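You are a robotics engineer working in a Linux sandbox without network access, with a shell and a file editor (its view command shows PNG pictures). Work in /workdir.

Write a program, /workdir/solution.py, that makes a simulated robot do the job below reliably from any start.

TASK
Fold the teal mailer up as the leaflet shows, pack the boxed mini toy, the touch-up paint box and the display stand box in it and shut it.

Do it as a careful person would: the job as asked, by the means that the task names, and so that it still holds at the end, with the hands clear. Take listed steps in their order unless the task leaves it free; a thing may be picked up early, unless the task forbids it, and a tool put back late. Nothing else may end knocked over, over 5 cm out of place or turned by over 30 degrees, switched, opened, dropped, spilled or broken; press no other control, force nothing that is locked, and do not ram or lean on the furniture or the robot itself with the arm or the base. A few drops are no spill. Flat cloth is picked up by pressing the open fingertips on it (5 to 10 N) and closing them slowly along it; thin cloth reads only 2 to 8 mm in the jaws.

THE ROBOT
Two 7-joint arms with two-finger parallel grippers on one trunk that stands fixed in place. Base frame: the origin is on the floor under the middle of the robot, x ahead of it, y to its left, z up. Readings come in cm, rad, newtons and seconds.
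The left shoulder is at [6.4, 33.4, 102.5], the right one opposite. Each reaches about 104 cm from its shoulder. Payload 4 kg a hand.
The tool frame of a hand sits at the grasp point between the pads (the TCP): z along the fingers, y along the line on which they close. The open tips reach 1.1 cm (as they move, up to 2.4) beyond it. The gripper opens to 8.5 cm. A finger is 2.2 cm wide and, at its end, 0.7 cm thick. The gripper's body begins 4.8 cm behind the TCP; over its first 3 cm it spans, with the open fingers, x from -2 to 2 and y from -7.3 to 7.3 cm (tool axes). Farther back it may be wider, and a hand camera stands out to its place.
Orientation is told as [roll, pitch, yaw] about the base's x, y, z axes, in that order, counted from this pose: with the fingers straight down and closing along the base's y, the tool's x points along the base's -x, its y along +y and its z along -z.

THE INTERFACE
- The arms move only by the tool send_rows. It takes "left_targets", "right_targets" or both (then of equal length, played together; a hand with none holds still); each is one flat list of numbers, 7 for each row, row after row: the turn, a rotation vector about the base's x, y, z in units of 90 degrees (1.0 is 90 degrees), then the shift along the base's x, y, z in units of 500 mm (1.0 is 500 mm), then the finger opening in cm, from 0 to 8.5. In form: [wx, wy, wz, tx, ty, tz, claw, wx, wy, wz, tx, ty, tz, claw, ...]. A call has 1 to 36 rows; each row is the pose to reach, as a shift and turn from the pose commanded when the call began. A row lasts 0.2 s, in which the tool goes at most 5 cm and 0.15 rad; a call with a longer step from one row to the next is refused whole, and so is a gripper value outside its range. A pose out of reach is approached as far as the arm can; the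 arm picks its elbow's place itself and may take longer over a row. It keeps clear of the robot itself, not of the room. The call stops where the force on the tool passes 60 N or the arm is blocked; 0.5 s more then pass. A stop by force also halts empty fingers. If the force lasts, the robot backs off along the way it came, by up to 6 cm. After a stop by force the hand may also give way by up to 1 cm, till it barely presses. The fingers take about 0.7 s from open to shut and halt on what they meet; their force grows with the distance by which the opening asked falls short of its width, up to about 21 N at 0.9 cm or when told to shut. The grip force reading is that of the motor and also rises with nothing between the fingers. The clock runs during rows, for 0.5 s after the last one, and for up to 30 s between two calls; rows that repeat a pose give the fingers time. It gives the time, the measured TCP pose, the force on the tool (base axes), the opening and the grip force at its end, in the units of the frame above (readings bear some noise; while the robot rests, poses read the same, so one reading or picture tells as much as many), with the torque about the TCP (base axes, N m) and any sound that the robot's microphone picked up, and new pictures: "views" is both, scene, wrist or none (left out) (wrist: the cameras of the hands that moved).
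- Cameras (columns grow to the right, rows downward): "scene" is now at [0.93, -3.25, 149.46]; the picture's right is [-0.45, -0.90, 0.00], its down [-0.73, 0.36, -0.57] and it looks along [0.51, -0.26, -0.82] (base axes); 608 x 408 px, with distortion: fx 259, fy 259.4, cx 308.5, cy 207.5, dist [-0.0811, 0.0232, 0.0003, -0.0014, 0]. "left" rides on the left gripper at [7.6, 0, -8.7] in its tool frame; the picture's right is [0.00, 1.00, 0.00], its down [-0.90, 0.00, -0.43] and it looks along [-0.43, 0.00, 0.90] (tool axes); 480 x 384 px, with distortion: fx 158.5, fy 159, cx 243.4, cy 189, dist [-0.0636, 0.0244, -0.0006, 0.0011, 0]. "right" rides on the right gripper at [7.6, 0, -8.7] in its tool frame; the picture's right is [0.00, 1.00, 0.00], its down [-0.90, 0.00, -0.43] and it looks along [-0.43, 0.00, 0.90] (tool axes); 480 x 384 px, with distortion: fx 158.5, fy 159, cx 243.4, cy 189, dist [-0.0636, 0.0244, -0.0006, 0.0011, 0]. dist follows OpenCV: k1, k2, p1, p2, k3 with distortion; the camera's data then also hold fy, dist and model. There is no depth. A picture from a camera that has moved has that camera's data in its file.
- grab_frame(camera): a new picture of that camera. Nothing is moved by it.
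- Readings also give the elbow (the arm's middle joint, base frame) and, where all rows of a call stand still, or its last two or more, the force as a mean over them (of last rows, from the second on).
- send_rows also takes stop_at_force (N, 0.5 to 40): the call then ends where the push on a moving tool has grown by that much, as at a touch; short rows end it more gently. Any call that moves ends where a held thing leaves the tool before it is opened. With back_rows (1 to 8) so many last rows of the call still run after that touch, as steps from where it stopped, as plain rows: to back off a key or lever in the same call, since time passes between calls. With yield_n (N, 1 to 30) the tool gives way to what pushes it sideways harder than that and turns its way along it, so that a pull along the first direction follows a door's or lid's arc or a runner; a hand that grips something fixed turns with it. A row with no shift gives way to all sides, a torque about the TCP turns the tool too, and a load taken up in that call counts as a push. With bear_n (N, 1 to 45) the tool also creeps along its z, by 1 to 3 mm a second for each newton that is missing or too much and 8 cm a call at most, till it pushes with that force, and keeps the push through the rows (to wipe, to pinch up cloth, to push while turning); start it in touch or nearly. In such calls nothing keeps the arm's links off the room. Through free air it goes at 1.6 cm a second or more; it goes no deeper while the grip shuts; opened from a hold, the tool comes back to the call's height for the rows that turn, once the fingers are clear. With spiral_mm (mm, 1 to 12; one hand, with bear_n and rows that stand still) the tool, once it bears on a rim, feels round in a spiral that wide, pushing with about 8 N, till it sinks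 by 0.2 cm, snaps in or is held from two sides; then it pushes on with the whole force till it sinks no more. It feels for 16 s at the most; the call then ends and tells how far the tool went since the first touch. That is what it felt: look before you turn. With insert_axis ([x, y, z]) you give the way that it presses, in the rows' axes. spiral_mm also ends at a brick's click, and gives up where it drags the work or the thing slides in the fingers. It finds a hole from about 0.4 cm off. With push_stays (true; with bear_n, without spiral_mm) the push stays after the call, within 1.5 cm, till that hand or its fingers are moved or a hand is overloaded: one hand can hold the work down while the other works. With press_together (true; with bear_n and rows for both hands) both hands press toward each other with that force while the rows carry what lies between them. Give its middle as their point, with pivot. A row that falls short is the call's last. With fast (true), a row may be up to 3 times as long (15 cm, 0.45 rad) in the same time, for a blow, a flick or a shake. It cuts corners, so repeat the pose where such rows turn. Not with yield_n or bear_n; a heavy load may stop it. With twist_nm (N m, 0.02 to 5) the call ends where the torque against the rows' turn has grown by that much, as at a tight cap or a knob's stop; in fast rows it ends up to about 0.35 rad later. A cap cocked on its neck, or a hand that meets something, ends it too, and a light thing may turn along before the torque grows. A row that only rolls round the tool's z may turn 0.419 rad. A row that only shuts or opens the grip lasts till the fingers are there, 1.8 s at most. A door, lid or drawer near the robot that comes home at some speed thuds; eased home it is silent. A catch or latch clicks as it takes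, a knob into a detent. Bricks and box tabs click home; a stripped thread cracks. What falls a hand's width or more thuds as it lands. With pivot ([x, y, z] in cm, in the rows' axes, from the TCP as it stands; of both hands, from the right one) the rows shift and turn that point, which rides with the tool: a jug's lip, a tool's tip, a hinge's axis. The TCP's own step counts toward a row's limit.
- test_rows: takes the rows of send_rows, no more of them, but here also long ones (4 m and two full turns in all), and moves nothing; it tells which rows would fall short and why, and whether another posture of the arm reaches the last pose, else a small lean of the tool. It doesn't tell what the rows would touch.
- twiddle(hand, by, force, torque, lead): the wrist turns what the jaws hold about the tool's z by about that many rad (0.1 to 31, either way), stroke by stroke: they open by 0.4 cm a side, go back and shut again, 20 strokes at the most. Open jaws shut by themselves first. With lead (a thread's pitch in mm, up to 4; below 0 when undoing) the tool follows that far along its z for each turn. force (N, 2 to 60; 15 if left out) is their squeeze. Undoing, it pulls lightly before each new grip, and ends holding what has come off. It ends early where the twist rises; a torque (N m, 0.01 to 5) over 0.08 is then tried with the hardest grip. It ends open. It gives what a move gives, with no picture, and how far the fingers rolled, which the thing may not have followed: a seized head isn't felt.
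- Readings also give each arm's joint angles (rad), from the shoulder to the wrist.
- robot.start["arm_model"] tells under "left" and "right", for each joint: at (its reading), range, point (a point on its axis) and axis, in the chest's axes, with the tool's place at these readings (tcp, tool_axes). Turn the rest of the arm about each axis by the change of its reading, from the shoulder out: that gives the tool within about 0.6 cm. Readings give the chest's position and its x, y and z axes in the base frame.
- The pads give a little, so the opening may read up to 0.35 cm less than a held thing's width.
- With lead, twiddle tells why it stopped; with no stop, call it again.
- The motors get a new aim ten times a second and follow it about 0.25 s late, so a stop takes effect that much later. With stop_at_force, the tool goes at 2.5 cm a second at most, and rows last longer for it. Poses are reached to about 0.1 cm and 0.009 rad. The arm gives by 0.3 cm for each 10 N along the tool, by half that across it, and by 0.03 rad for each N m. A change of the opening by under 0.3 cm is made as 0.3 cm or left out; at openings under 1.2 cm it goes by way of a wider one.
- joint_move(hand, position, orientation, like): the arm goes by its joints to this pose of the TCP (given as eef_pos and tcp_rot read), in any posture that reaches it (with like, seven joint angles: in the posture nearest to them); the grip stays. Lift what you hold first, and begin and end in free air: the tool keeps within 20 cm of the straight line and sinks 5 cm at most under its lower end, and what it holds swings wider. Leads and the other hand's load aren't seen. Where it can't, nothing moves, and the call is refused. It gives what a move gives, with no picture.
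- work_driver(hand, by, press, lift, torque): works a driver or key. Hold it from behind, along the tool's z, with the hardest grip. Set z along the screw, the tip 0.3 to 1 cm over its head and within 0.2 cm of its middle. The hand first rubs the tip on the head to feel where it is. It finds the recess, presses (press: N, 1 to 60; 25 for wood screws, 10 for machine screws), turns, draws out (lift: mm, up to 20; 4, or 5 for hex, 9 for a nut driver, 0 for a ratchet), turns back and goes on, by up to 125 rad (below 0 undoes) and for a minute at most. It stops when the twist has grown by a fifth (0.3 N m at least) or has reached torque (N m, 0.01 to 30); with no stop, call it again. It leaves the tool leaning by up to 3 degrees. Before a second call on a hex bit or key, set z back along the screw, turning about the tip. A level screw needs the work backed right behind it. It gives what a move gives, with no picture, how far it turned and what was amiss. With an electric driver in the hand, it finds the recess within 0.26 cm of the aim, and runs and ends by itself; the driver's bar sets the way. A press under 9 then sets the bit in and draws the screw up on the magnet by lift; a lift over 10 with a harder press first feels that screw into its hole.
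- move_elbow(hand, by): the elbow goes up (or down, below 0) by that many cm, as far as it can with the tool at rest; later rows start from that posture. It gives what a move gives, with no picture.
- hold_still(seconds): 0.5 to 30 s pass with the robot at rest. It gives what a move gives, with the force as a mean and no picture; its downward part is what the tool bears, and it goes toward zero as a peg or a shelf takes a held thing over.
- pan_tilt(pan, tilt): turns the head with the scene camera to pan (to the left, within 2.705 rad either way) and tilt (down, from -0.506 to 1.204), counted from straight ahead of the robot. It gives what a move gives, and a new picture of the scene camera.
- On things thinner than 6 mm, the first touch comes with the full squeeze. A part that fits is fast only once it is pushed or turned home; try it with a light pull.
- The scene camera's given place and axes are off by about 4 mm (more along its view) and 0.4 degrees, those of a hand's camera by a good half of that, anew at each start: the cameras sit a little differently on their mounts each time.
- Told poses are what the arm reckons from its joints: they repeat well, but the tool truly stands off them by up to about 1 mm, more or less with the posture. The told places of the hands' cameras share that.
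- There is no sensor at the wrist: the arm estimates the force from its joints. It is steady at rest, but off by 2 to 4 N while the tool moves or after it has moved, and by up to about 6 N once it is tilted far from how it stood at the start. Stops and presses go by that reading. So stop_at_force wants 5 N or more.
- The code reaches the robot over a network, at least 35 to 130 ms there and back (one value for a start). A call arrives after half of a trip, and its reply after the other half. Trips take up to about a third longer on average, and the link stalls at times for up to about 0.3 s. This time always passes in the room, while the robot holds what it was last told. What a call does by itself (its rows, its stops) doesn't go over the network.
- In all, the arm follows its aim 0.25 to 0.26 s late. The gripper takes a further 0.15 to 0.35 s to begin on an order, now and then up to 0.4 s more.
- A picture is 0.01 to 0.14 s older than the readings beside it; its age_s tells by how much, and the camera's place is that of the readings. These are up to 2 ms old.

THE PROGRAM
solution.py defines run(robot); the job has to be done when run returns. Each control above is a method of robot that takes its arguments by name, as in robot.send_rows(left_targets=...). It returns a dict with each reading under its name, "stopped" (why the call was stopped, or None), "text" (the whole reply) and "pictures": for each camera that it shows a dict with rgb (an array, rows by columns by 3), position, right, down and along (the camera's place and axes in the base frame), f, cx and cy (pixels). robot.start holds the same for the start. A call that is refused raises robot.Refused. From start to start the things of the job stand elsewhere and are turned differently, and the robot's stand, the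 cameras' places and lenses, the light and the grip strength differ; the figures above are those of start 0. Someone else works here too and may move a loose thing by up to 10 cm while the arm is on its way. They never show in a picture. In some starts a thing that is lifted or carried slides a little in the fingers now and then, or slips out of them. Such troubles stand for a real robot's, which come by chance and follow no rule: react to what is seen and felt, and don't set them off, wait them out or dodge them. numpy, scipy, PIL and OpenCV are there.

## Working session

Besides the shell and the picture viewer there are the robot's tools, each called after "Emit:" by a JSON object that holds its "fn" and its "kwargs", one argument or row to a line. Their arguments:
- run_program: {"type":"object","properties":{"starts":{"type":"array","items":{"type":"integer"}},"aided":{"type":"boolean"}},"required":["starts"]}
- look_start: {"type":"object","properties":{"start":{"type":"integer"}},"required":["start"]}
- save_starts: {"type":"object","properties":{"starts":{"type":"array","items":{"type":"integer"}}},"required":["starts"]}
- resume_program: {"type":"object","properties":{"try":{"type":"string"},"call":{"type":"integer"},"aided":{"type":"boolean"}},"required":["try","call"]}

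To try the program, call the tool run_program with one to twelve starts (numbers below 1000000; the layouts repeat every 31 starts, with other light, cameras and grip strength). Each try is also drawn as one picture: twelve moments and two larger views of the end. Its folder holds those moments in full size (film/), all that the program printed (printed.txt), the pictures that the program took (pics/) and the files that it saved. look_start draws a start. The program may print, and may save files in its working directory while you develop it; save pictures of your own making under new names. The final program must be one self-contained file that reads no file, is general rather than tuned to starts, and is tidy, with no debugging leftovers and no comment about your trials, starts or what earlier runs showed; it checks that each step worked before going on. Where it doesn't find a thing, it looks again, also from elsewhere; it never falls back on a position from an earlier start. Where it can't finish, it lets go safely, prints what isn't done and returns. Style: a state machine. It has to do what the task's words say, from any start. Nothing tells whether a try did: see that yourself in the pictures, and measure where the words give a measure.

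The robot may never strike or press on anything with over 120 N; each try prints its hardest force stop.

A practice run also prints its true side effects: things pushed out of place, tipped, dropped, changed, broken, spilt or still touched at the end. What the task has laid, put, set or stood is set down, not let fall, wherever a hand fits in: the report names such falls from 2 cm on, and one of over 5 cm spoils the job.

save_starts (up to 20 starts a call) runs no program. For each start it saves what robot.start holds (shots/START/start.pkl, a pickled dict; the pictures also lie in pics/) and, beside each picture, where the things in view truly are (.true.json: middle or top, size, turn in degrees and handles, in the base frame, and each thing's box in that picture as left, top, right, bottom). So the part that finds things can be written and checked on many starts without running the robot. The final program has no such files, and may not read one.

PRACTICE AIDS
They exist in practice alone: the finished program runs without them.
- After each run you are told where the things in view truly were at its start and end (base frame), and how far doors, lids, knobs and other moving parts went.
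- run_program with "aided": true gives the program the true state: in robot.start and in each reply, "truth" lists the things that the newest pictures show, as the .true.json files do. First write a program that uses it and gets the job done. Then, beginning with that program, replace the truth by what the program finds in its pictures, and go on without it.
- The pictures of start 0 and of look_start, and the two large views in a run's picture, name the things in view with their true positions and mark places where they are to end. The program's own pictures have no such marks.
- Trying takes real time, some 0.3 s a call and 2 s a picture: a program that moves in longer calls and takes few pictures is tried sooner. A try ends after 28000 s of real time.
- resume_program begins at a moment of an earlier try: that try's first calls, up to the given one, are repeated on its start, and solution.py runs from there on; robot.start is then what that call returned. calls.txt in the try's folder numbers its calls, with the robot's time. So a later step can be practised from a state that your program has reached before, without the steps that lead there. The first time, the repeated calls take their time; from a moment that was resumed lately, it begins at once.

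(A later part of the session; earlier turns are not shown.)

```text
truly, parts that move: teal mailer right front ear turns from 90 (shut) to 0 (open) degrees: -0 at the start, -21.3 to 147.7 on the way, 89.6 at the end; teal mailer front wall turns from 90 (shut) to 0 (open) degrees: 0 at the start, 0 to 144 on the way, 89.2 at the end; teal mailer left inner wall turns from 90 (shut) to 0 (open) degrees: 0 at the start, 0 to 109.4 on the way, 86.1 at the end; teal mailer left wall top turns from 90 (shut) to 0 (open) degrees: 0 at the start, -0.5 to 94.3 on the way, 93.6 at the end; teal mailer right outer wall turns from 90 (shut) to 0 (open) degrees: 0 at the start, -0.7 to 90 on the way, 89.6 at the end; teal mailer left outer wall turns from 90 (shut) to 0 (open) degrees: 0 at the start, 0 to 90.4 on the way, 89.6 at the end; teal mailer right wall top turns from 90 (shut) to 0 (open) degrees: 0 at the start, -0.5 to 95 on the way, 93.6 at the end; teal mailer left front ear turns from 90 (shut) to 0 (open) degrees: -0 at the start, -21.3 to 149.7 on the way, 89.5 at the end
pack: the boxed mini toy is not where it seemed to be
The mailer is folded, packed and shut.

start 34: the program ran to its end; ended at 921 s after 446 calls; force stops 0; side effects: none; picture: runs/061_start34/film.png
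truly, at the start (base frame, cm): teal mailer middle [55.7, -9.2, 74.1], turned -52.0 degrees; boxed mini toy middle [49.4, 18.5, 75.3], turned 152.0 degrees; teal mailer inside top [56.0, -9.0, 74.3], turned -52.0 degrees; touch-up paint box middle [89.2, -6.7, 74.9], turned -165.0 degrees; display stand box middle [80.3, -19.5, 74.8], turned 36.0 degrees; teal mailer right front ear middle [55.5, -24.1, 74.1], turned to -0.0 degrees (shut 90.0, open 0.0); teal mailer front wall middle [48.3, -14.8, 74.1], turned to 0.0 degrees (shut 90.0, open 0.0); teal mailer right outer wall middle [63.3, -19.1, 74.1], turned to 0.0 degrees (shut 90.0, open 0.0); teal mailer right wall top middle [65.4, -21.9, 74.1], turned to 0.0 degrees (shut 90.0, open 0.0); teal mailer left inner wall middle [43.8, 6.2, 74.1], turned to 0.0 degrees (shut 90.0, open 0.0); teal mailer right inner wall middle [67.5, -24.6, 74.1], turned to 0.0 degrees (shut 90.0, open 0.0); teal mailer left wall top middle [45.9, 3.5, 74.1], turned to 0.0 degrees (shut 90.0, open 0.0); teal mailer left front ear middle [41.2, -5.5, 74.1], turned to -0.0 degrees (shut 90.0, open 0.0); teal mailer left outer wall middle [48.1, 0.7, 74.1], turned to 0.0 degrees (shut 90.0, open 0.0); teal mailer left back ear middle [55.8, 5.7, 74.1], turned to 0.0 degrees (shut 90.0, open 0.0); teal mailer right back ear middle [70.1, -12.9, 74.1], turned to 0.0 degrees (shut 90.0, open 0.0)
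truly, at the end (base frame, cm): teal mailer left wall top middle [51.1, 3.4, 80.4], turned to 93.5 degrees (shut 90.0, open 0.0); teal mailer right wall top middle [56.8, -13.7, 80.4], turned to 93.6 degrees (shut 90.0, open 0.0); teal mailer left outer wall middle [51.0, 3.7, 77.3], turned to 89.6 degrees (shut 90.0, open 0.0); teal mailer left lid wing middle [51.4, 2.7, 77.9], turned to 89.0 degrees (shut 90.0, open 0.0); teal mailer left inner wall middle [51.3, 3.1, 77.3], turned to 85.9 degrees (shut 90.0, open 0.0); teal mailer right outer wall middle [56.9, -14.0, 77.3], turned to 89.6 degrees (shut 90.0, open 0.0); teal mailer right lid wing middle [56.5, -13.0, 77.9], turned to 89.0 degrees (shut 90.0, open 0.0); teal mailer right inner wall middle [56.6, -13.4, 77.3], turned to 85.7 degrees (shut 90.0, open 0.0); teal mailer front wall middle [48.1, -7.1, 77.3], turned to 89.2 degrees (shut 90.0, open 0.0); teal mailer lid middle [54.0, -5.1, 80.2], turned to 91.0 degrees (shut 90.0, open 0.0); teal mailer back wall middle [59.7, -3.3, 77.3], turned to 91.2 degrees (shut 90.0, open 0.0); mailer leaflet middle [86.0, 21.5, 88.2], turned -45.0 degrees
truly, parts that move: teal mailer right front ear turns from 90 (shut) to 0 (open) degrees: -0 at the start, -21.7 to 134.9 on the way, 89.5 at the end; teal mailer front wall turns from 90 (shut) to 0 (open) degrees: 0 at the start, 0 to 144.2 on the way, 89.2 at the end; teal mailer right outer wall turns from 90 (shut) to 0 (open) degrees: 0 at the start, 0 to 90.2 on the way, 89.6 at the end; teal mailer right wall top turns from 90 (shut) to 0 (open) degrees: 0 at the start, -0.5 to 97.3 on the way, 93.6 at the end; teal mailer left inner wall turns from 90 (shut) to 0 (open) degrees: 0 at the start, 0 to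 109 on the way, 85.9 at the end; teal mailer right inner wall turns from 90 (shut) to 0 (open) degrees: 0 at the start, 0 to 101.3 on the way, 85.7 at the end; teal mailer left wall top turns from 90 (shut) to 0 (open) degrees: 0 at the start, -0.5 to 94.1 on the way, 93.5 at the end; teal mailer left front ear turns from 90 (shut) to 0 (open) degrees: -0 at the start, -21.7 to 147.1 on the way, 89.5 at the end
The mailer is folded, packed and shut.

start 52: the program ran to its end; ended at 965 s after 444 calls; force stops 4, the hardest at 72 N; side effects: none; picture: runs/061_start52/film.png
truly, at the start (base frame, cm): teal mailer middle [55.5, 1.6, 74.1], turned -72.0 degrees; boxed mini toy middle [82.6, 28.8, 75.3], turned -33.0 degrees; teal mailer inside top [55.9, 1.7, 74.3], turned -72.0 degrees; touch-up paint box middle [80.9, -13.9, 74.9], turned -131.0 degrees; display stand box middle [72.6, -19.1, 74.8], turned 2.0 degrees; teal mailer left inner wall middle [49.6, 20.1, 74.1], turned to 0.0 degrees (shut 90.0, open 0.0); teal mailer left wall top middle [50.6, 16.8, 74.1], turned to 0.0 degrees (shut 90.0, open 0.0); teal mailer right front ear middle [50.4, -12.4, 74.1], turned to -0.0 degrees (shut 90.0, open 0.0); teal mailer left back ear middle [60.7, 15.6, 74.1], turned to 0.0 degrees (shut 90.0, open 0.0); teal mailer left outer wall middle [51.7, 13.5, 74.1], turned to 0.0 degrees (shut 90.0, open 0.0); teal mailer right inner wall middle [61.4, -16.9, 74.1], turned to 0.0 degrees (shut 90.0, open 0.0); teal mailer right wall top middle [60.4, -13.6, 74.1], turned to 0.0 degrees (shut 90.0, open 0.0); teal mailer left lid wing middle [70.0, 17.3, 74.1], turned to 0.0 degrees (shut 90.0, open 0.0); teal mailer right outer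 wall middle [59.3, -10.3, 74.1], turned to 0.0 degrees (shut 90.0, open 0.0); teal mailer left front ear middle [43.2, 10.0, 74.1], turned to -0.0 degrees (shut 90.0, open 0.0); teal mailer front wall middle [46.7, -1.2, 74.1], turned to 0.0 degrees (shut 90.0, open 0.0)
truly, at the end (base frame, cm): teal mailer middle [51.2, 1.7, 74.1], turned -76.0 degrees; boxed mini toy middle [82.6, 28.8, 75.3], turned -33.0 degrees; teal mailer inside top [51.6, 1.7, 74.3], turned -76.0 degrees; touch-up paint box middle [80.9, -13.9, 74.9], turned -131.0 degrees; display stand box middle [72.6, -19.1, 74.8], turned 2.0 degrees; teal mailer left lid wing middle [54.8, 13.4, 86.5], turned to 1.1 degrees (shut 90.0, open 0.0); teal mailer left wall top middle [49.0, 10.4, 80.4], turned to 93.3 degrees (shut 90.0, open 0.0); teal mailer right lid wing middle [59.8, -7.1, 86.5], turned to 0.1 degrees (shut 90.0, open 0.0); teal mailer left outer wall middle [49.0, 10.7, 77.3], turned to 89.6 degrees (shut 90.0, open 0.0); teal mailer right inner wall middle [55.8, -17.2, 74.3], turned to 0.6 degrees (shut 90.0, open 0.0); teal mailer right front ear middle [50.0, -8.2, 77.2], turned to 84.0 degrees (shut 90.0, open 0.0); teal mailer left inner wall middle [49.1, 10.0, 77.3], turned to 86.1 degrees (shut 90.0, open 0.0); teal mailer right wall top middle [55.0, -13.9, 74.2], turned to 0.5 degrees (shut 90.0, open 0.0); teal mailer right outer wall middle [54.1, -10.5, 74.2], turned to 0.5 degrees (shut 90.0, open 0.0); teal mailer right back ear middle [56.8, -6.7, 77.2], turned to 80.1 degrees (shut 90.0, open 0.0); teal mailer tuck flap middle [57.5, 3.2, 95.2], turned to -0.0 degrees (shut 90.0, open 0.0)
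truly, parts that move: teal mailer left inner wall turns from 90 (shut) to 0 (open) degrees: 0 at the start, 0 to 103 on the way, 86.1 at the end; teal mailer left wall top turns from 90 (shut) to 0 (open) degrees: 0 at the start, -0.5 to 97.5 on the way, 93.3 at the end; teal mailer right front ear turns from 90 (shut) to 0 (open) degrees: -0 at the start, -20 to 145.5 on the way, 84 at the end; teal mailer left back ear turns from 90 (shut) to 0 (open) degrees: 0 at the start, -54.7 to 143.6 on the way, 89.5 at the end; teal mailer left outer wall turns from 90 (shut) to 0 (open) degrees: 0 at the start, 0 to 90.4 on the way, 89.6 at the end; teal mailer right inner wall turns from 90 (shut) to 0 (open) degrees: 0 at the start, 0 to 1 on the way, 0.6 at the end; teal mailer right wall top turns from 90 (shut) to 0 (open) degrees: 0 at the start, -0.5 to 1.3 on the way, 0.5 at the end; teal mailer left lid wing turns from 90 (shut) to 0 (open) degrees: 0 at the start, 0 to 4.7 on the way, 1.1 at the end
side walls: a hand fell short of its goal
side walls: stopped in row 8 (left hand): the force on the tool passed its limit at 61 N (the readings are from after the stop); the commanded pose is now the measured one
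side walls: stopped in row 8 (left hand): the force on the tool passed its limit at 60 N (the readings are from after the stop); the commanded pose is now the measured one
side walls: stopped in row 9 (left hand): the force on the tool passed its limit at 72 N (the readings are from after the stop); the commanded pose is now the measured one
Not done: side walls, pack, lid place, wings, flap, shut, press home

start 31: the program ran to its end; ended at 1084 s after 508 calls; force stops 0; side effects: none; picture: runs/061_start31/film.png
truly, at the start (base frame, cm): teal mailer middle [60.0, -27.0, 74.1], turned -29.0 degrees; boxed mini toy middle [52.9, 3.1, 75.3], turned 132.0 degrees; teal mailer inside top [60.2, -26.7, 74.3], turned -29.0 degrees; touch-up paint box middle [85.6, -38.0, 74.9], turned -147.0 degrees; display stand box middle [96.9, -29.0, 74.8], turned -135.0 degrees; teal mailer front wall middle [55.4, -35.1, 74.1], turned to 0.0 degrees (shut 90.0, open 0.0); teal mailer left front ear middle [45.3, -29.2, 74.1], turned to -0.0 degrees (shut 90.0, open 0.0); teal mailer right front ear middle [65.7, -40.8, 74.1], turned to -0.0 degrees (shut 90.0, open 0.0); teal mailer left outer wall middle [49.1, -20.9, 74.1], turned to 0.0 degrees (shut 90.0, open 0.0); teal mailer left inner wall middle [43.1, -17.5, 74.1], turned to 0.0 degrees (shut 90.0, open 0.0); teal mailer left wall top middle [46.1, -19.2, 74.1], turned to 0.0 degrees (shut 90.0, open 0.0); teal mailer left back ear middle [54.3, -13.3, 74.1], turned to 0.0 degrees (shut 90.0, open 0.0); teal mailer left lid wing middle [59.9, -5.7, 74.1], turned to 0.0 degrees (shut 90.0, open 0.0); teal mailer right outer wall middle [70.9, -33.2, 74.1], turned to 0.0 degrees (shut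 90.0, open 0.0); teal mailer right wall top middle [73.9, -34.9, 74.1], turned to 0.0 degrees (shut 90.0, open 0.0); teal mailer back wall middle [64.6, -18.9, 74.1], turned to -0.0 degrees (shut 90.0, open 0.0)
truly, at the end (base frame, cm): teal mailer left wall top middle [49.9, -8.1, 80.4], turned to 93.5 degrees (shut 90.0, open 0.0); teal mailer right wall top middle [54.3, -25.5, 80.4], turned to 93.6 degrees (shut 90.0, open 0.0); teal mailer left outer wall middle [49.8, -7.7, 77.3], turned to 89.6 degrees (shut 90.0, open 0.0); teal mailer left lid wing middle [50.1, -8.8, 77.9], turned to 88.5 degrees (shut 90.0, open 0.0); teal mailer left inner wall middle [49.9, -8.4, 77.3], turned to 86.3 degrees (shut 90.0, open 0.0); teal mailer right outer wall middle [54.3, -25.9, 77.3], turned to 89.6 degrees (shut 90.0, open 0.0); teal mailer right lid wing middle [54.1, -24.8, 77.9], turned to 89.0 degrees (shut 90.0, open 0.0); teal mailer right inner wall middle [54.2, -25.2, 77.3], turned to 85.8 degrees (shut 90.0, open 0.0); teal mailer front wall middle [46.1, -18.3, 77.3], turned to 89.2 degrees (shut 90.0, open 0.0); teal mailer lid middle [52.1, -16.8, 80.2], turned to 91.0 degrees (shut 90.0, open 0.0); teal mailer back wall middle [58.0, -15.3, 77.3], turned to 91.2 degrees (shut 90.0, open 0.0); mailer leaflet middle [85.9, 7.9, 88.2], turned -46.0 degrees; light switch rocker middle [87.2, 16.5, 119.3], turned to 7.0 degrees (shut -7.0, open 7.0)
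truly, parts that move: teal mailer front wall turns from 90 (shut) to 0 (open) degrees: 0 at the start, 0 to 144 on the way, 89.2 at the end; teal mailer left front ear turns from 90 (shut) to 0 (open) degrees: -0 at the start, -21 to 148.8 on the way, 89.5 at the end; teal mailer right front ear turns from 90 (shut) to 0 (open) degrees: -0 at the start, -21 to 149.8 on the way, 89.5 at the end; teal mailer left outer wall turns from 90 (shut) to 0 (open) degrees: 0 at the start, 0 to 90.4 on the way, 89.6 at the end; teal mailer left inner wall turns from 90 (shut) to 0 (open) degrees: 0 at the start, 0 to 110.3 on the way, 86.3 at the end; teal mailer left wall top turns from 90 (shut) to 0 (open) degrees: 0 at the start, -0.5 to 94.1 on the way, 93.5 at the end; teal mailer left back ear turns from 90 (shut) to 0 (open) degrees: 0 at the start, -48.9 to 141.3 on the way, 89.5 at the end; teal mailer left lid wing turns from 90 (shut) to 0 (open) degrees: 0 at the start, 0 to 142.2 on the way, 88.5 at the end
The mailer is folded, packed and shut.

start 35: the program ran to its end; ended at 997 s after 476 calls; force stops 0; side effects: none; picture: runs/061_start35/film.png
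truly, at the start (base frame, cm): teal mailer middle [53.2, -8.2, 74.1], turned -42.0 degrees; boxed mini toy middle [55.3, 23.3, 75.3], turned 146.0 degrees; teal mailer inside top [53.5, -7.9, 74.3], turned -42.0 degrees; touch-up paint box middle [88.6, -17.1, 74.9], turned -111.0 degrees; display stand box middle [72.8, -29.2, 74.8], turned 90.0 degrees; teal mailer left back ear middle [50.5, 6.4, 74.1], turned to 0.0 degrees (shut 90.0, open 0.0); teal mailer left inner wall middle [38.7, 4.7, 74.1], turned to 0.0 degrees (shut 90.0, open 0.0); teal mailer left wall top middle [41.2, 2.4, 74.1], turned to 0.0 degrees (shut 90.0, open 0.0); teal mailer left lid wing middle [57.6, 12.6, 74.1], turned to 0.0 degrees (shut 90.0, open 0.0); teal mailer left outer wall middle [43.8, 0.1, 74.1], turned to 0.0 degrees (shut 90.0, open 0.0); teal mailer right front ear middle [55.9, -22.9, 74.1], turned to -0.0 degrees (shut 90.0, open 0.0); teal mailer front wall middle [47.0, -15.2, 74.1], turned to 0.0 degrees (shut 90.0, open 0.0); teal mailer back wall middle [59.4, -1.3, 74.1], turned to -0.0 degrees (shut 90.0, open 0.0); teal mailer left front ear middle [38.3, -7.3, 74.1], turned to -0.0 degrees (shut 90.0, open 0.0); teal mailer lid middle [65.4, 5.6, 74.1], turned to -0.0 degrees (shut 90.0, open 0.0); teal mailer right outer wall middle [62.5, -16.5, 74.1], turned to 0.0 degrees (shut 90.0, open 0.0)
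truly, at the end (base frame, cm): teal mailer left wall top middle [50.0, -0.8, 80.4], turned to 94.0 degrees (shut 90.0, open 0.0); teal mailer right wall top middle [55.0, -18.1, 80.5], turned to 84.3 degrees (shut 90.0, open 0.0); teal mailer left outer wall middle [49.9, -0.5, 77.3], turned to 89.6 degrees (shut 90.0, open 0.0); teal mailer left lid wing middle [50.2, -1.5, 77.9], turned to 89.0 degrees (shut 90.0, open 0.0); teal mailer left inner wall middle [50.1, -1.2, 77.3], turned to 85.3 degrees (shut 90.0, open 0.0); teal mailer right outer wall middle [55.1, -18.4, 77.3], turned to 89.6 degrees (shut 90.0, open 0.0); teal mailer right lid wing middle [54.8, -17.4, 77.9], turned to 89.0 degrees (shut 90.0, open 0.0); teal mailer right inner wall middle [54.9, -17.7, 77.4], turned to 95.0 degrees (shut 90.0, open 0.0); teal mailer front wall middle [46.5, -11.2, 77.3], turned to 89.2 degrees (shut 90.0, open 0.0); teal mailer tuck flap middle [46.8, -11.1, 77.3], turned to 89.1 degrees (shut 90.0, open 0.0); teal mailer lid middle [52.5, -9.4, 80.3], turned to 90.5 degrees (shut 90.0, open 0.0); teal mailer back wall middle [58.3, -7.8, 77.3], turned to 91.2 degrees (shut 90.0, open 0.0); mailer leaflet middle [86.0, 14.5, 88.2], turned -45.0 degrees; light switch rocker middle [87.2, 23.6, 119.3], turned to 7.0 degrees (shut -7.0, open 7.0)
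truly, parts that move: teal mailer left back ear turns from 90 (shut) to 0 (open) degrees: 0 at the start, -56 to 140.8 on the way, 89.5 at the end; teal mailer left inner wall turns from 90 (shut) to 0 (open) degrees: 0 at the start, 0 to 100.8 on the way, 85.3 at the end; teal mailer left wall top turns from 90 (shut) to 0 (open) degrees: 0 at the start, -0.5 to 97.5 on the way, 94 at the end; teal mailer left lid wing turns from 90 (shut) to 0 (open) degrees: 0 at the start, 0 to 141.2 on the way, 89 at the end; teal mailer left outer wall turns from 90 (shut) to 0 (open) degrees: 0 at the start, 0 to 90.4 on the way, 89.6 at the end; teal mailer right front ear turns from 90 (shut) to 0 (open) degrees: -0 at the start, -24.4 to 154.4 on the way, 89.5 at the end; teal mailer front wall turns from 90 (shut) to 0 (open) degrees: 0 at the start, 0 to 145.2 on the way, 89.2 at the end; teal mailer back wall turns from 90 (shut) to 0 (open) degrees: -0 at the start, -0 to 155.5 on the way, 91.2 at the end
pack: the boxed mini toy is not where it seemed to be
The mailer is folded, packed and shut.

start 45: the program ran to its end; ended at 952 s after 470 calls; force stops 0; side effects: none; picture: runs/061_start45/film.png
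truly, at the start (base frame, cm): teal mailer middle [55.2, -14.5, 74.1], turned -49.0 degrees; boxed mini toy middle [59.2, 21.4, 75.3], turned 133.0 degrees; teal mailer inside top [55.5, -14.2, 74.3], turned -49.0 degrees; touch-up paint box middle [90.3, -13.1, 74.9], turned -77.0 degrees; display stand box middle [82.8, -24.9, 74.8], turned -141.0 degrees; teal mailer right front ear middle [56.0, -29.3, 74.1], turned to -0.0 degrees (shut 90.0, open 0.0); teal mailer front wall middle [48.2, -20.6, 74.1], turned to 0.0 degrees (shut 90.0, open 0.0); teal mailer right outer wall middle [63.4, -23.9, 74.1], turned to 0.0 degrees (shut 90.0, open 0.0); teal mailer right wall top middle [65.7, -26.5, 74.1], turned to 0.0 degrees (shut 90.0, open 0.0); teal mailer right inner wall middle [67.9, -29.1, 74.1], turned to 0.0 degrees (shut 90.0, open 0.0); teal mailer left inner wall middle [42.4, 0.1, 74.1], turned to 0.0 degrees (shut 90.0, open 0.0); teal mailer left front ear middle [40.5, -11.7, 74.1], turned to -0.0 degrees (shut 90.0, open 0.0); teal mailer right back ear middle [69.8, -17.3, 74.1], turned to 0.0 degrees (shut 90.0, open 0.0); teal mailer left wall top middle [44.6, -2.4, 74.1], turned to 0.0 degrees (shut 90.0, open 0.0); teal mailer left back ear middle [54.3, 0.4, 74.1], turned to 0.0 degrees (shut 90.0, open 0.0); teal mailer back wall middle [62.2, -8.3, 74.1], turned to -0.0 degrees (shut 90.0, open 0.0)
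truly, at the end (base frame, cm): teal mailer left wall top middle [50.2, -1.1, 80.4], turned to 94.0 degrees (shut 90.0, open 0.0); teal mailer right wall top middle [55.1, -18.5, 80.4], turned to 93.7 degrees (shut 90.0, open 0.0); teal mailer left outer wall middle [50.1, -0.8, 77.3], turned to 89.6 degrees (shut 90.0, open 0.0); teal mailer left lid wing middle [50.5, -1.9, 77.9], turned to 89.0 degrees (shut 90.0, open 0.0); teal mailer left inner wall middle [50.3, -1.5, 77.3], turned to 85.3 degrees (shut 90.0, open 0.0); teal mailer right outer wall middle [55.2, -18.8, 77.3], turned to 89.6 degrees (shut 90.0, open 0.0); teal mailer right lid wing middle [54.9, -17.7, 77.9], turned to 89.0 degrees (shut 90.0, open 0.0); teal mailer right inner wall middle [55.0, -18.1, 77.3], turned to 85.6 degrees (shut 90.0, open 0.0); teal mailer front wall middle [46.7, -11.5, 77.3], turned to 89.2 degrees (shut 90.0, open 0.0); teal mailer lid middle [52.7, -9.8, 80.2], turned to 90.8 degrees (shut 90.0, open 0.0); teal mailer back wall middle [58.5, -8.2, 77.3], turned to 91.2 degrees (shut 90.0, open 0.0); mailer leaflet middle [86.0, 14.5, 88.2], turned -45.0 degrees; light switch rocker middle [87.2, 23.6, 119.3], turned to 7.0 degrees (shut -7.0, open 7.0)
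truly, parts that move: teal mailer right front ear turns from 90 (shut) to 0 (open) degrees: -0 at the start, -20.7 to 149.2 on the way, 89.5 at the end; teal mailer front wall turns from 90 (shut) to 0 (open) degrees: 0 at the start, 0 to 143.8 on the way, 89.2 at the end; teal mailer right outer wall turns from 90 (shut) to 0 (open) degrees: 0 at the start, 0 to 90 on the way, 89.6 at the end; teal mailer right wall top turns from 90 (shut) to 0 (open) degrees: 0 at the start, -0.4 to 97.8 on the way, 93.7 at the end; teal mailer right inner wall turns from 90 (shut) to 0 (open) degrees: 0 at the start, 0 to 107.6 on the way, 85.6 at the end; teal mailer left inner wall turns from 90 (shut) to 0 (open) degrees: 0 at the start, 0 to 103.5 on the way, 85.3 at the end; teal mailer left front ear turns from 90 (shut) to 0 (open) degrees: -0 at the start, -20.7 to 148.2 on the way, 89.5 at the end; teal mailer right back ear turns from 90 (shut) to 0 (open) degrees: 0 at the start, -56 to 141.4 on the way, 89.5 at the end
clear the way: the display stand box is not where it seemed to be
pack: the display stand box is not where it seemed to be
The mailer is folded, packed and shut.

start 54: the program ran to its end; ended at 973 s after 479 calls; force stops 0; side effects: none; picture: runs/061_start54/film.png
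truly, at the start (base frame, cm): teal mailer middle [53.5, -14.4, 74.1], turned -63.0 degrees; boxed mini toy middle [57.9, 12.9, 75.3], turned -42.0 degrees; teal mailer inside top [53.8, -14.2, 74.3], turned -63.0 degrees; touch-up paint box middle [87.9, -13.9, 74.9], turned 137.0 degrees; display stand box middle [76.4, -29.6, 74.8], turned 115.0 degrees; teal mailer left back ear middle [56.3, 0.3, 74.1], turned to 0.0 degrees (shut 90.0, open 0.0); teal mailer left inner wall middle [44.7, 3.0, 74.1], turned to 0.0 degrees (shut 90.0, open 0.0); teal mailer left wall top middle [46.2, -0.1, 74.1], turned to 0.0 degrees (shut 90.0, open 0.0); teal mailer left lid wing middle [65.2, 3.4, 74.1], turned to 0.0 degrees (shut 90.0, open 0.0); teal mailer left outer wall middle [47.8, -3.2, 74.1], turned to 0.0 degrees (shut 90.0, open 0.0); teal mailer right front ear middle [50.6, -29.0, 74.1], turned to -0.0 degrees (shut 90.0, open 0.0); teal mailer front wall middle [45.2, -18.5, 74.1], turned to 0.0 degrees (shut 90.0, open 0.0); teal mailer right outer wall middle [59.1, -25.5, 74.1], turned to 0.0 degrees (shut 90.0, open 0.0); teal mailer right wall top middle [60.7, -28.6, 74.1], turned to 0.0 degrees (shut 90.0, open 0.0); mailer leaflet middle [85.1, 16.2, 88.2], turned -43.0 degrees; teal mailer back wall middle [61.8, -10.1, 74.1], turned to -0.0 degrees (shut 90.0, open 0.0)
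truly, at the end (base frame, cm): teal mailer left wall top middle [51.4, -2.0, 80.4], turned to 94.0 degrees (shut 90.0, open 0.0); teal mailer right wall top middle [56.0, -19.5, 80.5], turned to 88.7 degrees (shut 90.0, open 0.0); teal mailer left outer wall middle [51.4, -1.7, 77.3], turned to 89.6 degrees (shut 90.0, open 0.0); teal mailer left lid wing middle [51.7, -2.8, 77.9], turned to 88.6 degrees (shut 90.0, open 0.0); teal mailer left inner wall middle [51.5, -2.4, 77.3], turned to 85.8 degrees (shut 90.0, open 0.0); teal mailer right outer wall middle [56.1, -19.8, 77.3], turned to 89.6 degrees (shut 90.0, open 0.0); teal mailer right lid wing middle [55.9, -18.7, 77.9], turned to 89.0 degrees (shut 90.0, open 0.0); teal mailer right inner wall middle [55.9, -19.1, 77.4], turned to 90.7 degrees (shut 90.0, open 0.0); teal mailer front wall middle [47.7, -12.3, 77.3], turned to 89.2 degrees (shut 90.0, open 0.0); teal mailer lid middle [53.8, -10.8, 80.2], turned to 91.0 degrees (shut 90.0, open 0.0); teal mailer back wall middle [59.6, -9.2, 77.3], turned to 91.2 degrees (shut 90.0, open 0.0); mailer leaflet middle [85.1, 16.2, 88.2], turned -43.0 degrees; light switch rocker middle [87.2, 23.6, 119.3], turned to 7.0 degrees (shut -7.0, open 7.0)
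truly, parts that move: teal mailer left back ear turns from 90 (shut) to 0 (open) degrees: 0 at the start, -48.8 to 142.7 on the way, 89.5 at the end; teal mailer left inner wall turns from 90 (shut) to 0 (open) degrees: 0 at the start, 0 to 109.5 on the way, 85.8 at the end; teal mailer left wall top turns from 90 (shut) to 0 (open) degrees: 0 at the start, -0.5 to 94.2 on the way, 94 at the end; teal mailer left lid wing turns from 90 (shut) to 0 (open) degrees: 0 at the start, 0 to 141.7 on the way, 88.6 at the end; teal mailer left outer wall turns from 90 (shut) to 0 (open) degrees: 0 at the start, 0 to 90.4 on the way, 89.6 at the end; teal mailer right front ear turns from 90 (shut) to 0 (open) degrees: -0 at the start, -12.3 to 146.5 on the way, 89.5 at the end; teal mailer front wall turns from 90 (shut) to 0 (open) degrees: 0 at the start, 0 to 140.7 on the way, 89.2 at the end; teal mailer right outer wall turns from 90 (shut) to 0 (open) degrees: 0 at the start, -0.1 to 90.1 on the way, 89.6 at the end
The mailer is folded, packed and shut.

start 73: the program ran to its end; ended at 1076 s after 497 calls; force stops 0; side effects: none; picture: runs/061_start73/film.png
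truly, at the start (base frame, cm): teal mailer middle [44.8, -46.8, 74.1], turned -102.0 degrees; boxed mini toy middle [63.2, -27.3, 75.3], turned -119.0 degrees; teal mailer inside top [45.2, -46.9, 74.3], turned -102.0 degrees; touch-up paint box middle [55.1, -70.1, 74.9], turned -132.0 degrees; display stand box middle [78.4, -65.7, 74.8], turned -155.0 degrees; teal mailer right wall top middle [41.6, -62.4, 74.1], turned to 0.0 degrees (shut 90.0, open 0.0); teal mailer right outer wall middle [42.3, -59.0, 74.1], turned to 0.0 degrees (shut 90.0, open 0.0); teal mailer right inner wall middle [40.9, -65.8, 74.1], turned to 0.0 degrees (shut 90.0, open 0.0); teal mailer right back ear middle [51.4, -60.1, 74.1], turned to 0.0 degrees (shut 90.0, open 0.0); teal mailer right front ear middle [33.4, -56.4, 74.1], turned to -0.0 degrees (shut 90.0, open 0.0); teal mailer back wall middle [53.9, -48.6, 74.1], turned to -0.0 degrees (shut 90.0, open 0.0); teal mailer right lid wing middle [60.8, -60.8, 74.1], turned to 0.0 degrees (shut 90.0, open 0.0); teal mailer front wall middle [35.7, -44.9, 74.1], turned to 0.0 degrees (shut 90.0, open 0.0); teal mailer lid middle [62.8, -50.5, 74.1], turned to -0.0 degrees (shut 90.0, open 0.0); teal mailer left inner wall middle [48.7, -27.8, 74.1], turned to 0.0 degrees (shut 90.0, open 0.0); teal mailer left wall top middle [48.0, -31.1, 74.1], turned to 0.0 degrees (shut 90.0, open 0.0)
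truly, at the end (base frame, cm): teal mailer left wall top middle [47.2, -21.4, 80.4], turned to 91.1 degrees (shut 90.0, open 0.0); teal mailer right wall top middle [48.3, -39.4, 80.4], turned to 93.6 degrees (shut 90.0, open 0.0); teal mailer left outer wall middle [47.2, -21.1, 77.3], turned to 89.6 degrees (shut 90.0, open 0.0); teal mailer left lid wing middle [47.3, -22.2, 77.9], turned to 89.0 degrees (shut 90.0, open 0.0); teal mailer left inner wall middle [47.3, -21.8, 77.3], turned to 88.2 degrees (shut 90.0, open 0.0); teal mailer right lid wing middle [48.3, -38.7, 77.9], turned to 89.0 degrees (shut 90.0, open 0.0); teal mailer right outer wall middle [48.3, -39.8, 77.3], turned to 89.6 degrees (shut 90.0, open 0.0); teal mailer right inner wall middle [48.3, -39.1, 77.3], turned to 85.7 degrees (shut 90.0, open 0.0); teal mailer front wall middle [41.6, -30.8, 77.3], turned to 89.2 degrees (shut 90.0, open 0.0); teal mailer lid middle [47.8, -30.4, 80.2], turned to 90.8 degrees (shut 90.0, open 0.0); teal mailer back wall middle [53.9, -30.1, 77.3], turned to 91.2 degrees (shut 90.0, open 0.0); mailer leaflet middle [86.7, -39.8, 88.2], turned -89.0 degrees
truly, parts that move: teal mailer right wall top turns from 90 (shut) to 0 (open) degrees: 0 at the start, -0.5 to 96.7 on the way, 93.6 at the end; teal mailer right outer wall turns from 90 (shut) to 0 (open) degrees: 0 at the start, -0.6 to 89.9 on the way, 89.6 at the end; teal mailer right inner wall turns from 90 (shut) to 0 (open) degrees: 0 at the start, 0 to 108.1 on the way, 85.7 at the end; teal mailer right back ear turns from 90 (shut) to 0 (open) degrees: 0 at the start, -48.2 to 143 on the way, 89.5 at the end; teal mailer right front ear turns from 90 (shut) to 0 (open) degrees: -0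 at the start, -1.5 to 146.5 on the way, 89.5 at the end; teal mailer back wall turns from 90 (shut) to 0 (open) degrees: -0 at the start, -0 to 153.3 on the way, 91.2 at the end; teal mailer right lid wing turns from 90 (shut) to 0 (open) degrees: 0 at the start, 0 to 143.5 on the way, 89 at the end; teal mailer front wall turns from 90 (shut) to 0 (open) degrees: 0 at the start, 0 to 135 on the way, 89.2 at the end
clear the way: the boxed mini toy is gone
pack: the boxed mini toy is gone
pack: the boxed mini toy is not in the fingers
The mailer is folded, packed and shut.
```

```bash
cd /workdir && cat lg.py | head -30; python3 lg.py 061_start52 | cut -c1-260 | tail -40
```

```text
# python3 lg.py RUN [from to]  : state summary, or calls in range
import sys,glob,re
for r in sys.argv[1].split(','):
    d=(glob.glob(f'runs/{r}')+glob.glob(f'runs/{r}_*'))[0];L=open(d+'/log.txt').read().splitlines();print('#',d)
    if len(sys.argv)==2:
        for l in L:
            if not l.startswith('  ') or ('stopped' in l and not re.search(r'>lift .*held thing',l)) or 'REFUSED' in l or 'ELBOW' in l or l.startswith('  File'): print(re.sub(r' err\[-?0.[0-2] -?0.[0-2]\] -?0.\d| fit0.9\d| [fb]e[RL]=0/-\d+| t[RL]=90/8\d|; the commanded.*| t\d+(?= M)','',l)[:170])
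    else:
        a,b=int(sys.argv[2]),int(sys.argv[3]);n=0
        for l in L:
            m=re.match(r'  (\d+) ',l)
            if m: n=int(m[1])
            if a<=n<=b and ('stand_by' not in l or 'stopped' in l or len(sys.argv)>4): print(re.sub(r'^(  \d+ )\w+>?',r'\1',l).replace('approach>travel','go')[:190])
# runs/061_start52
== survey 0-8 M(55.6 1.5 -72) mini[-0.2 -0.1]1 paint[0.1 -0.1]-2 stand[0.3 -0.3]3
== overhang 8-19 M(50.2 1.7 -70)
== back crease 19-38 M(50.0 1.3 -69) back=30/30
== front wall 38-53 M(49.9 1.4 -69) front=87/84 back=29/29
== work place 53-67 M(53.2 -2.7 -79) front=86/84 back=30/29
== back wall 67-83 M(52.7 -2.9 -77) front=85/84 back=89/87
== back wall 83-99 M(52.6 -3.0 -78) front=82 back=94/92
== ears 99-120 M(52.5 -2.9 -78) front=79/77 back=84/83
== ears 120-141 M(52.5 -2.9 -78) front=79/76 back=82/80
  175 side_walls>lock>wait r0 p[3.6 -6.3 4.1] F[0 -0 -2] w0.29 l0 p[-8.1 1.0 6.2] F[-1 -0 2] w0.00 stopped (left hand): the force on the tool passed its limit at 60 N (th
!! side walls 176 Trouble('a hand fell short of its goal')
== side walls 141-176 M(52.5 -2.9 -78) front=79/90 back=90/88 feL=80/90 beL=80/90
== side walls 187-232 M(52.4 -2.8 -77) front=92/90 back=90/88 beL=80/90 oL=89/90 tL=90/94 iL=92/85
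  259 side_walls>lock l8 p[-8.1 1.0 6.2] F[-2 -1 1] w0.00 stopped in row 8 (left hand): the force on the tool passed its limit at 61 N (the readings are from after the st
!! side walls 259 Trouble('stopped in row 8 (left hand): the force on the tool passed its limit at 61 N (the readings are from after the stop)
== side walls 232-259 M(52.4 -2.8 -77) front=92/90 back=90/88 oL=90/90 tL=90/95 iL=90/86
== side walls 270-315 M(52.0 -1.3 -76) front=92/90 back=90/89 oL=90/90 tL=92/94 iL=92/85
  342 side_walls>lock l8 p[-8.1 1.1 6.2] F[-1 -1 2] w0.00 stopped in row 8 (left hand): the force on the tool passed its limit at 60 N (the readings are from after the st
!! side walls 342 Trouble('stopped in row 8 (left hand): the force on the tool passed its limit at 60 N (the readings are from after the stop)
== side walls 315-342 M(52.0 -1.3 -76) front=92/90 back=90/89 oL=90/90 tL=90/95 iL=90/85
  388 side_walls>lock l9 p[-7.9 0.9 6.2] F[0 -0 3] w0.96 stopped in row 9 (left hand): the force on the tool passed its limit at 72 N (the readings are from after the sto
!! side walls 388 Trouble('stopped in row 9 (left hand): the force on the tool passed its limit at 72 N (the readings are from after the stop)
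== side walls 353-388 M(51.6 0.1 -76) err[0.3 0.2] -0.4 tilt1 front=92/90 back=90/89 oL=90/90 tL=90/95 iL=90/86
== side walls 399-444 M(51.3 1.5 -76) front=92/90 back=90/89 oL=90/90 tL=92/93 iL=92/86
real 1716 s
```

```bash
cd /workdir && python3 lg.py 061_start50 | cut -c1-260 | tail -90
```

```text
# runs/061_start50
== survey 0-10 M(51.8 31.5 -16) mini[-0.0 0.0]-0 paint[0.2 0.2]-3 stand[0.2 0.1]-2
  24 clear_the_way>shift_item>park>pick>clasp>grip l5 p[-18.2 17.5 1.4] F[1 -3 1] w4.17 stopped in row 5 (left hand): the held thing left the tool
== clear the way 10-36 M(51.8 31.5 -16) paint[0.2 0.2]-3 stand[0.3 0.1]-6 mini[-0.2 0.0]7
== clear the way 36-59 M(51.8 31.5 -16) stand[0.2 0.0]2 mini[0.0 0.2]2 paint[0.2 0.0]-2
== clear the way 59-72 M(51.8 31.5 -16) mini[-0.1 0.1]4 paint[0.2 0.0]-2 stand[0.3 0.2]-3
== clear the way 72-95 M(51.8 31.4 -16) mini[-0.1 0.2]1 paint[0.2 -0.0]-2 stand[0.3 0.2]-2
== overhang 95-107 M(59.5 25.2 -12)
== back crease 107-128 M(59.4 25.1 -12) back=28/29
== front wall 128-143 M(59.3 25.2 -11) front=87/83 back=28/29
== back wall 143-176 M(42.7 28.4 -92) front=86/82 back=86/87
== back wall 176-192 M(42.6 28.5 -92) front=86/82 back=91/91
??  199 ears>stroke>get_ready>can_follow right hand would fall short: row 16, 17, 18, 19, 20, 21, 22 (row 16: the arm would meet the robot's body; short by 0.4 cm and 0.0
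== ears 192-219 M(42.9 28.6 -92) front=79/74 back=82/81
== ears 219-265 M(37.1 30.6 -137) front=82/78 back=80/80
== side walls 265-328 M(53.7 30.2 -47) err[0.1 0.3] 0.0 wR=-1/1 wL=2/0
== side walls 328-370 M(53.7 30.6 -73) wR=2/1 wL=3/0
== pack 370-397 M(53.7 30.6 -73) wR=2/1 wL=3/0 mini[-0.1 -0.0]5 paint[0.1 0.2]-1 stand@[4.9 0.4 1.1]2
== pack 397-426 M(53.7 30.5 -73) wR=3/1 wL=3/0 mini[-0.2 -0.2]4 stand@[4.8 0.3 1.1]2 paint@[-4.9 0.4 1.2]-1
  448 pack>set_in>put_down l5 p[0.0 0.0 1.8] F[3 -3 3] w4.21 stopped in row 5 (left hand): the force on the tool changed by as much as was asked
== pack 426-451 M(53.7 30.6 -73) wR=3/1 wL=3/0 paint@[-4.9 0.4 1.2]-1 stand@[4.9 0.3 1.1]2 mini@[-0.0 0.3 1.6]1
== pack 451-455 M(53.7 30.6 -73) wR=3/1 wL=3/0 mini@[-0.0 0.3 1.6]1 paint@[-4.9 0.4 1.2]-1 stand@[4.9 0.3 1.1]2
== lid place 455-469 M(41.4 28.4 -117) err[-0.2 0.2] 1.1 wR=6/1 wL=-1/0 mini@[-0.1 0.3 1.6]0 paint@[-4.9 0.3 1.2]-1 stand@[4.9 0.3 1.1]2
== wings 469-488 M(41.6 28.4 -116) err[-0.2 0.3] 1.4 wR=83/83 wL=-5
== wings 488-509 M(41.9 28.5 -114) err[-0.2 0.3] 1.9 wR=82/83 wL=90/83
  522 flap l19 p[-3.3 5.2 19.2] F[2 0 1] w0.31 ELBOW4 Q[-1.6 1.4 -1.3 2.2 -0.1 0.3 3.1] stopped in row 18 (left hand): the arm was blocked
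!! flap 522 Trouble('stopped in row 18 (left hand): the arm was blocked
== flap 509-522 M(41.9 28.5 -114) err[-0.4 -0.1] 0.9 flap=0/75
  527 recover>look>stand_by>travel>make_way>follow l4 p[-3.1 5.2 19.4] F[1 3 1] w0.31 ELBOW4 Q[-1.6 1.4 -1.3 2.2 -0.1 0.3 3.1] stopped in row 3 (left hand): the arm was b
  528 recover>look>stand_by>travel>make_way>unwind r0 p[14.6 16.4 17.1] F[1 0 -0] w0.00 l0 p[-2.0 4.7 18.8] F[2 1 8] w0.35 ELBOW5 Q[-1.6 1.4 -1.3 2.3 0.0 0.3 3.0] stopped
!! flap 541 Trouble('the mailer has moved')
== flap 539-541 M(41.9 28.5 -114) err[2.8 12.8] -69.1 tilt43 lid=0/67 flap=0/-32
!! flap 556 Trouble('the mailer has moved')
== flap 554-556 M(41.9 28.5 -114) err[0.1 14.4] -69.1 tilt57 lid=0/69 flap=0/-17
!! flap 571 Trouble('the mailer has moved')
== flap 569-571 M(41.9 28.5 -114) err[0.2 14.4] -69.1 tilt57 lid=0/69 flap=0/-17
!! flap 586 Trouble('the mailer has moved')
== flap 584-586 M(41.9 28.5 -114) err[0.0 14.3] -69.1 tilt57 lid=0/69 flap=0/-17
real 2206 s
```

```bash
cd /workdir && python3 lg.py 061_start52 141 262 | cut -c1-230
```

```text
# runs/061_start52
  142 square_back_wall>pin>go>follow r9 p[18.4 0.6 10.0] F[1 -1 0] w6.53
  144 square_back_wall>pin>approach>get_ready>travel>follow r4 p[18.5 0.6 1.4] F[1 0 -0] w6.53
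  145 square_back_wall>pin>press r4 p[18.4 0.5 0.7] F[-0 -2 28] w7.15
  146 square_back_wall>stroke>get_ready>travel>follow l10 p[-12.7 12.7 16.5] F[-2 -2 1] w0.00
  148 square_back_wall>stroke l9 p[-12.7 6.0 13.5] F[0 1 1] w0.00
  149 square_back_wall>stroke>wait r0 p[18.4 0.5 0.7] F[0 -2 27] w7.20 l0 p[-12.7 6.0 13.5] F[0 1 2] w0.00
  150 square_back_wall>stroke l6 p[-12.7 12.6 16.5] F[0 -1 1] w0.00
  151 square_back_wall>lift r2 p[18.5 0.3 4.8] F[0 -1 -1] w6.45 stopped in row 2 (right hand): the held thing left the tool; the commanded pose is now the measured one
  152 square_back_wall>lift r1 p[18.5 0.3 5.0] F[0 -1 -1] w6.45
  155 hold_front_wall>go>follow r9 p[3.6 -7.2 11.5] F[-0 -2 0] w4.52
  157 hold_front_wall>approach>get_ready>travel>follow r3 p[3.7 -7.3 8.5] F[0 -1 -0] w4.52
  159 hold_front_wall r6 p[3.6 -6.3 4.0] F[0 -2 0] w0.29
  160 hold_front_wall>grip r5 p[3.6 -6.3 4.0] F[0 -2 -0] w0.29
  161 roll>get_ready>travel>follow l20 p[-26.0 -0.0 1.9] F[-0 -1 0] w0.00
  163 roll r5 p[4.3 -6.2 6.3] F[1 -3 -1] w0.29
  164 roll l4 p[-21.3 0.0 1.8] F[-1 -1 1] w0.00
  165 roll r5 p[3.7 -6.2 4.1] F[2 -2 -0] w0.29 l5 p[-20.2 0.0 4.3] F[-1 -2 0] w0.00
  166 roll l11 p[-9.8 -0.1 11.4] F[-3 -0 1] w0.00
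  167 roll l22 p[-8.6 -0.1 2.1] F[4 -3 4] w2.47
  168 grip l5 p[-8.6 -0.1 2.1] F[3 -3 4] w2.44
  169 lock l1 p[-8.7 -0.1 2.1] F[3 -2 4] w2.39
  170 lock l13 p[-9.1 0.1 2.0] F[-1 -1 4] w0.91
  171 lock l12 p[-9.0 -0.0 1.9] F[-5 -1 1] w0.96 heard: click, click
  172 lock>grip l6 p[-9.0 0.0 2.0] F[-1 -1 1] w2.99
  173 lock l6 p[-8.7 1.0 8.3] F[-1 -1 0] w0.00
  174 lock l8 p[-8.3 1.2 6.6] F[-2 -4 26] w0.00
  175 lock>wait r0 p[3.6 -6.3 4.1] F[0 -0 -2] w0.29 l0 p[-8.1 1.0 6.2] F[-1 -0 2] w0.00 stopped (left hand): the force on the tool passed its limit at 60 N (the readings are from after the s
  176 lock l3 p[-8.1 1.1 9.3] F[-2 -1 -0] w0.00
!! side walls 176 Trouble('a hand fell short of its goal')
== side walls 141-176 t389 M(52.5 -2.9 -78) err[0.1 0.2] 0.3 front=79/90 back=90/88 feL=80/90 beL=80/90
  177 let_go>grip r6 p[3.6 -6.3 4.2] F[0 -1 -2] w2.81
  178 let_go r4 p[7.1 -6.3 9.0] F[2 -1 -2] w2.81
  179 let_go>lift r2 p[7.2 -6.3 13.1] F[1 -2 -1] w2.81
  180 let_go>grip l6 p[-8.1 1.1 9.3] F[-2 -1 -0] w2.47
  181 let_go l4 p[-8.2 -1.3 14.9] F[-2 -2 -1] w2.47
  182 let_go>lift l1 p[-8.2 -1.3 14.8] F[-2 -2 -1] w2.47
  188 hold_front_wall>go>follow r9 p[3.6 -6.1 11.6] F[0 -2 0] w4.47
  190 hold_front_wall>approach>get_ready>travel>follow r3 p[3.6 -6.2 8.5] F[-1 -3 0] w4.47
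  192 hold_front_wall r6 p[3.6 -6.3 4.1] F[-0 -2 -0] w0.29
  193 hold_front_wall>grip r5 p[3.6 -6.3 4.1] F[-0 -2 -0] w0.29
  194 roll>get_ready>travel>follow l20 p[-26.0 -0.1 2.0] F[-0 -1 2] w0.00
  196 roll r5 p[4.2 -6.3 6.4] F[-1 -3 -2] w0.29
  197 roll l4 p[-21.3 -0.1 1.8] F[-1 -2 2] w0.00
  198 roll r5 p[3.6 -6.4 4.1] F[-0 -2 -1] w0.29 l5 p[-20.2 -0.0 4.4] F[-1 -1 -0] w0.00
  199 roll l11 p[-9.8 -0.0 11.4] F[-2 -1 1] w0.00
  200 roll l22 p[-9.0 -0.0 2.0] F[-1 -1 1] w1.43
  201 grip l5 p[-9.1 0.0 2.0] F[-3 -1 1] w0.96
  202 lock l1 p[-9.1 0.0 2.0] F[-3 -1 1] w0.96
  203 lock l12 p[-9.1 0.0 1.9] F[-5 -1 1] w0.96
  204 lock>grip l6 p[-9.0 -0.0 2.0] F[-1 -0 1] w2.99
  205 lock l6 p[-8.7 1.0 8.4] F[-1 -3 1] w0.00
  206 lock l8 p[-8.2 0.9 6.2] F[-0 -3 15] w0.00
  207 lock>wait r0 p[3.5 -6.3 4.1] F[-2 -1 -1] w0.29 l0 p[-8.2 0.9 6.2] F[0 -2 14] w0.00
  208 lock l3 p[-8.7 1.0 8.4] F[-2 -0 0] w0.00
  209 lock l7 p[-9.0 -0.0 2.0] F[-2 -2 1] w4.97
  210 lock l3 p[-9.1 0.0 2.0] F[-5 0 0] w0.96
  211 lock l12 p[-9.1 -0.0 1.9] F[-5 -1 -0] w0.96
  212 lock>grip l6 p[-9.0 -0.0 2.0] F[-1 -1 1] w3.04
  213 lock l6 p[-8.6 1.0 8.4] F[-2 -1 1] w0.00
  214 lock l8 p[-8.2 1.0 6.2] F[0 -7 25] w0.00
  215 lock>wait r0 p[3.5 -6.3 4.1] F[-1 -0 -1] w0.29 l0 p[-8.2 1.0 6.2] F[0 -6 25] w0.00
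  216 lock l3 p[-8.6 1.0 8.4] F[-2 0 -1] w0.00
  217 lock l7 p[-9.0 0.0 2.0] F[-2 -1 2] w4.97
  218 lock l3 p[-9.1 0.0 1.9] F[-4 0 1] w0.96
  219 lock l12 p[-9.1 -0.0 1.9] F[-4 0 0] w0.96
  220 lock>grip l6 p[-9.0 0.0 2.0] F[-2 -1 0] w2.96
  221 lock l6 p[-8.6 1.0 8.4] F[-2 -1 1] w0.00
  222 lock l9 p[-8.2 1.0 6.2] F[-3 -8 36] w0.00
  223 lock>wait r0 p[3.6 -6.3 4.1] F[-2 0 -1] w0.29 l0 p[-8.2 1.0 6.2] F[-2 -6 35] w0.00
  224 lock l4 p[-8.6 1.0 8.4] F[-2 0 -0] w0.00
  225 lock l7 p[-9.0 0.0 2.0] F[-2 -1 2] w4.99
  226 lift l3 p[-9.0 -0.1 10.1] F[-2 -0 0] w4.99
  227 release_front_wall r10 p[3.7 -6.2 10.1] F[-1 -3 0] w4.47
== side walls 187-232 t506 M(52.4 -2.8 -77) err[0.1 0.1] 0.2 front=92/90 back=90/88 beL=80/90 oL=89/90 tL=90/94 iL=92/85
  233 hold_front_wall>go>follow r9 p[3.6 -6.2 11.6] F[-0 -2 -0] w4.55
  235 hold_front_wall>approach>get_ready>travel>follow r3 p[3.6 -6.2 8.6] F[-1 -2 1] w4.55
  237 hold_front_wall r6 p[3.6 -6.3 4.2] F[-1 -2 1] w0.29
  238 hold_front_wall>grip r5 p[3.6 -6.3 4.2] F[-1 -1 2] w0.29
  239 roll>get_ready>travel>follow l20 p[-26.1 -0.1 2.0] F[-0 -1 1] w0.00
  241 roll r5 p[4.2 -6.3 6.4] F[1 -3 -3] w0.29
  242 roll l4 p[-21.2 -0.0 1.8] F[-3 -1 1] w0.00
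  243 roll r5 p[3.6 -6.4 4.1] F[0 -2 0] w0.29 l5 p[-20.2 -0.0 4.4] F[-2 -1 -0] w0.00
  244 roll l11 p[-9.8 -0.0 11.4] F[-1 -0 0] w0.00
  245 roll l22 p[-9.0 -0.0 2.0] F[-2 -0 0] w1.40
  246 grip l5 p[-9.1 -0.0 2.0] F[-4 0 1] w0.96
  247 lock l1 p[-9.1 -0.0 2.0] F[-4 0 1] w0.96
  248 lock l12 p[-9.1 0.0 1.9] F[-6 0 -0] w0.96
  249 lock>grip l6 p[-9.0 -0.0 2.1] F[-2 -2 -0] w2.99
  250 lock l6 p[-8.6 1.0 8.4] F[-1 -0 1] w0.00
  251 lock l8 p[-8.2 0.9 6.2] F[1 -6 16] w0.00
  252 lock>wait r0 p[3.5 -6.4 4.2] F[-3 -3 1] w0.29 l0 p[-8.2 0.9 6.2] F[1 -5 15] w0.00
  253 lock l3 p[-8.6 1.0 8.4] F[-2 -1 -0] w0.00
  254 lock l7 p[-9.0 -0.0 2.0] F[-2 0 2] w4.99
  255 lock l3 p[-9.1 -0.0 2.0] F[-3 -1 3] w0.96
  256 lock l12 p[-9.1 0.0 1.9] F[-6 0 1] w0.96
  257 lock>grip l6 p[-9.0 -0.0 2.0] F[-2 -0 1] w2.96
  258 lock l6 p[-8.7 1.0 8.5] F[-2 -1 1] w0.00
  259 lock l8 p[-8.1 1.0 6.2] F[-2 -1 1] w0.00 stopped in row 8 (left hand): the force on the tool passed its limit at 61 N (the readings are from after the stop); the commanded pose is now 
!! side walls 259 Trouble('stopped in row 8 (left hand): the force on the tool passed its limit at 61 N (the readings are from after the stop); the commanded pose is now the measured one')
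== side walls 232-259 t567 M(52.4 -2.8 -77) err[0.2 0.2] 0.2 front=92/90 back=90/88 oL=90/90 tL=90/95 iL=90/86
  260 let_go>grip r6 p[3.5 -6.4 4.2] F[-0 -2 0] w2.81
  261 let_go r4 p[7.0 -6.3 9.1] F[-1 -2 -1] w2.81
  262 let_go>lift r2 p[7.1 -6.4 13.0] F[-0 -2 -1] w2.81
```

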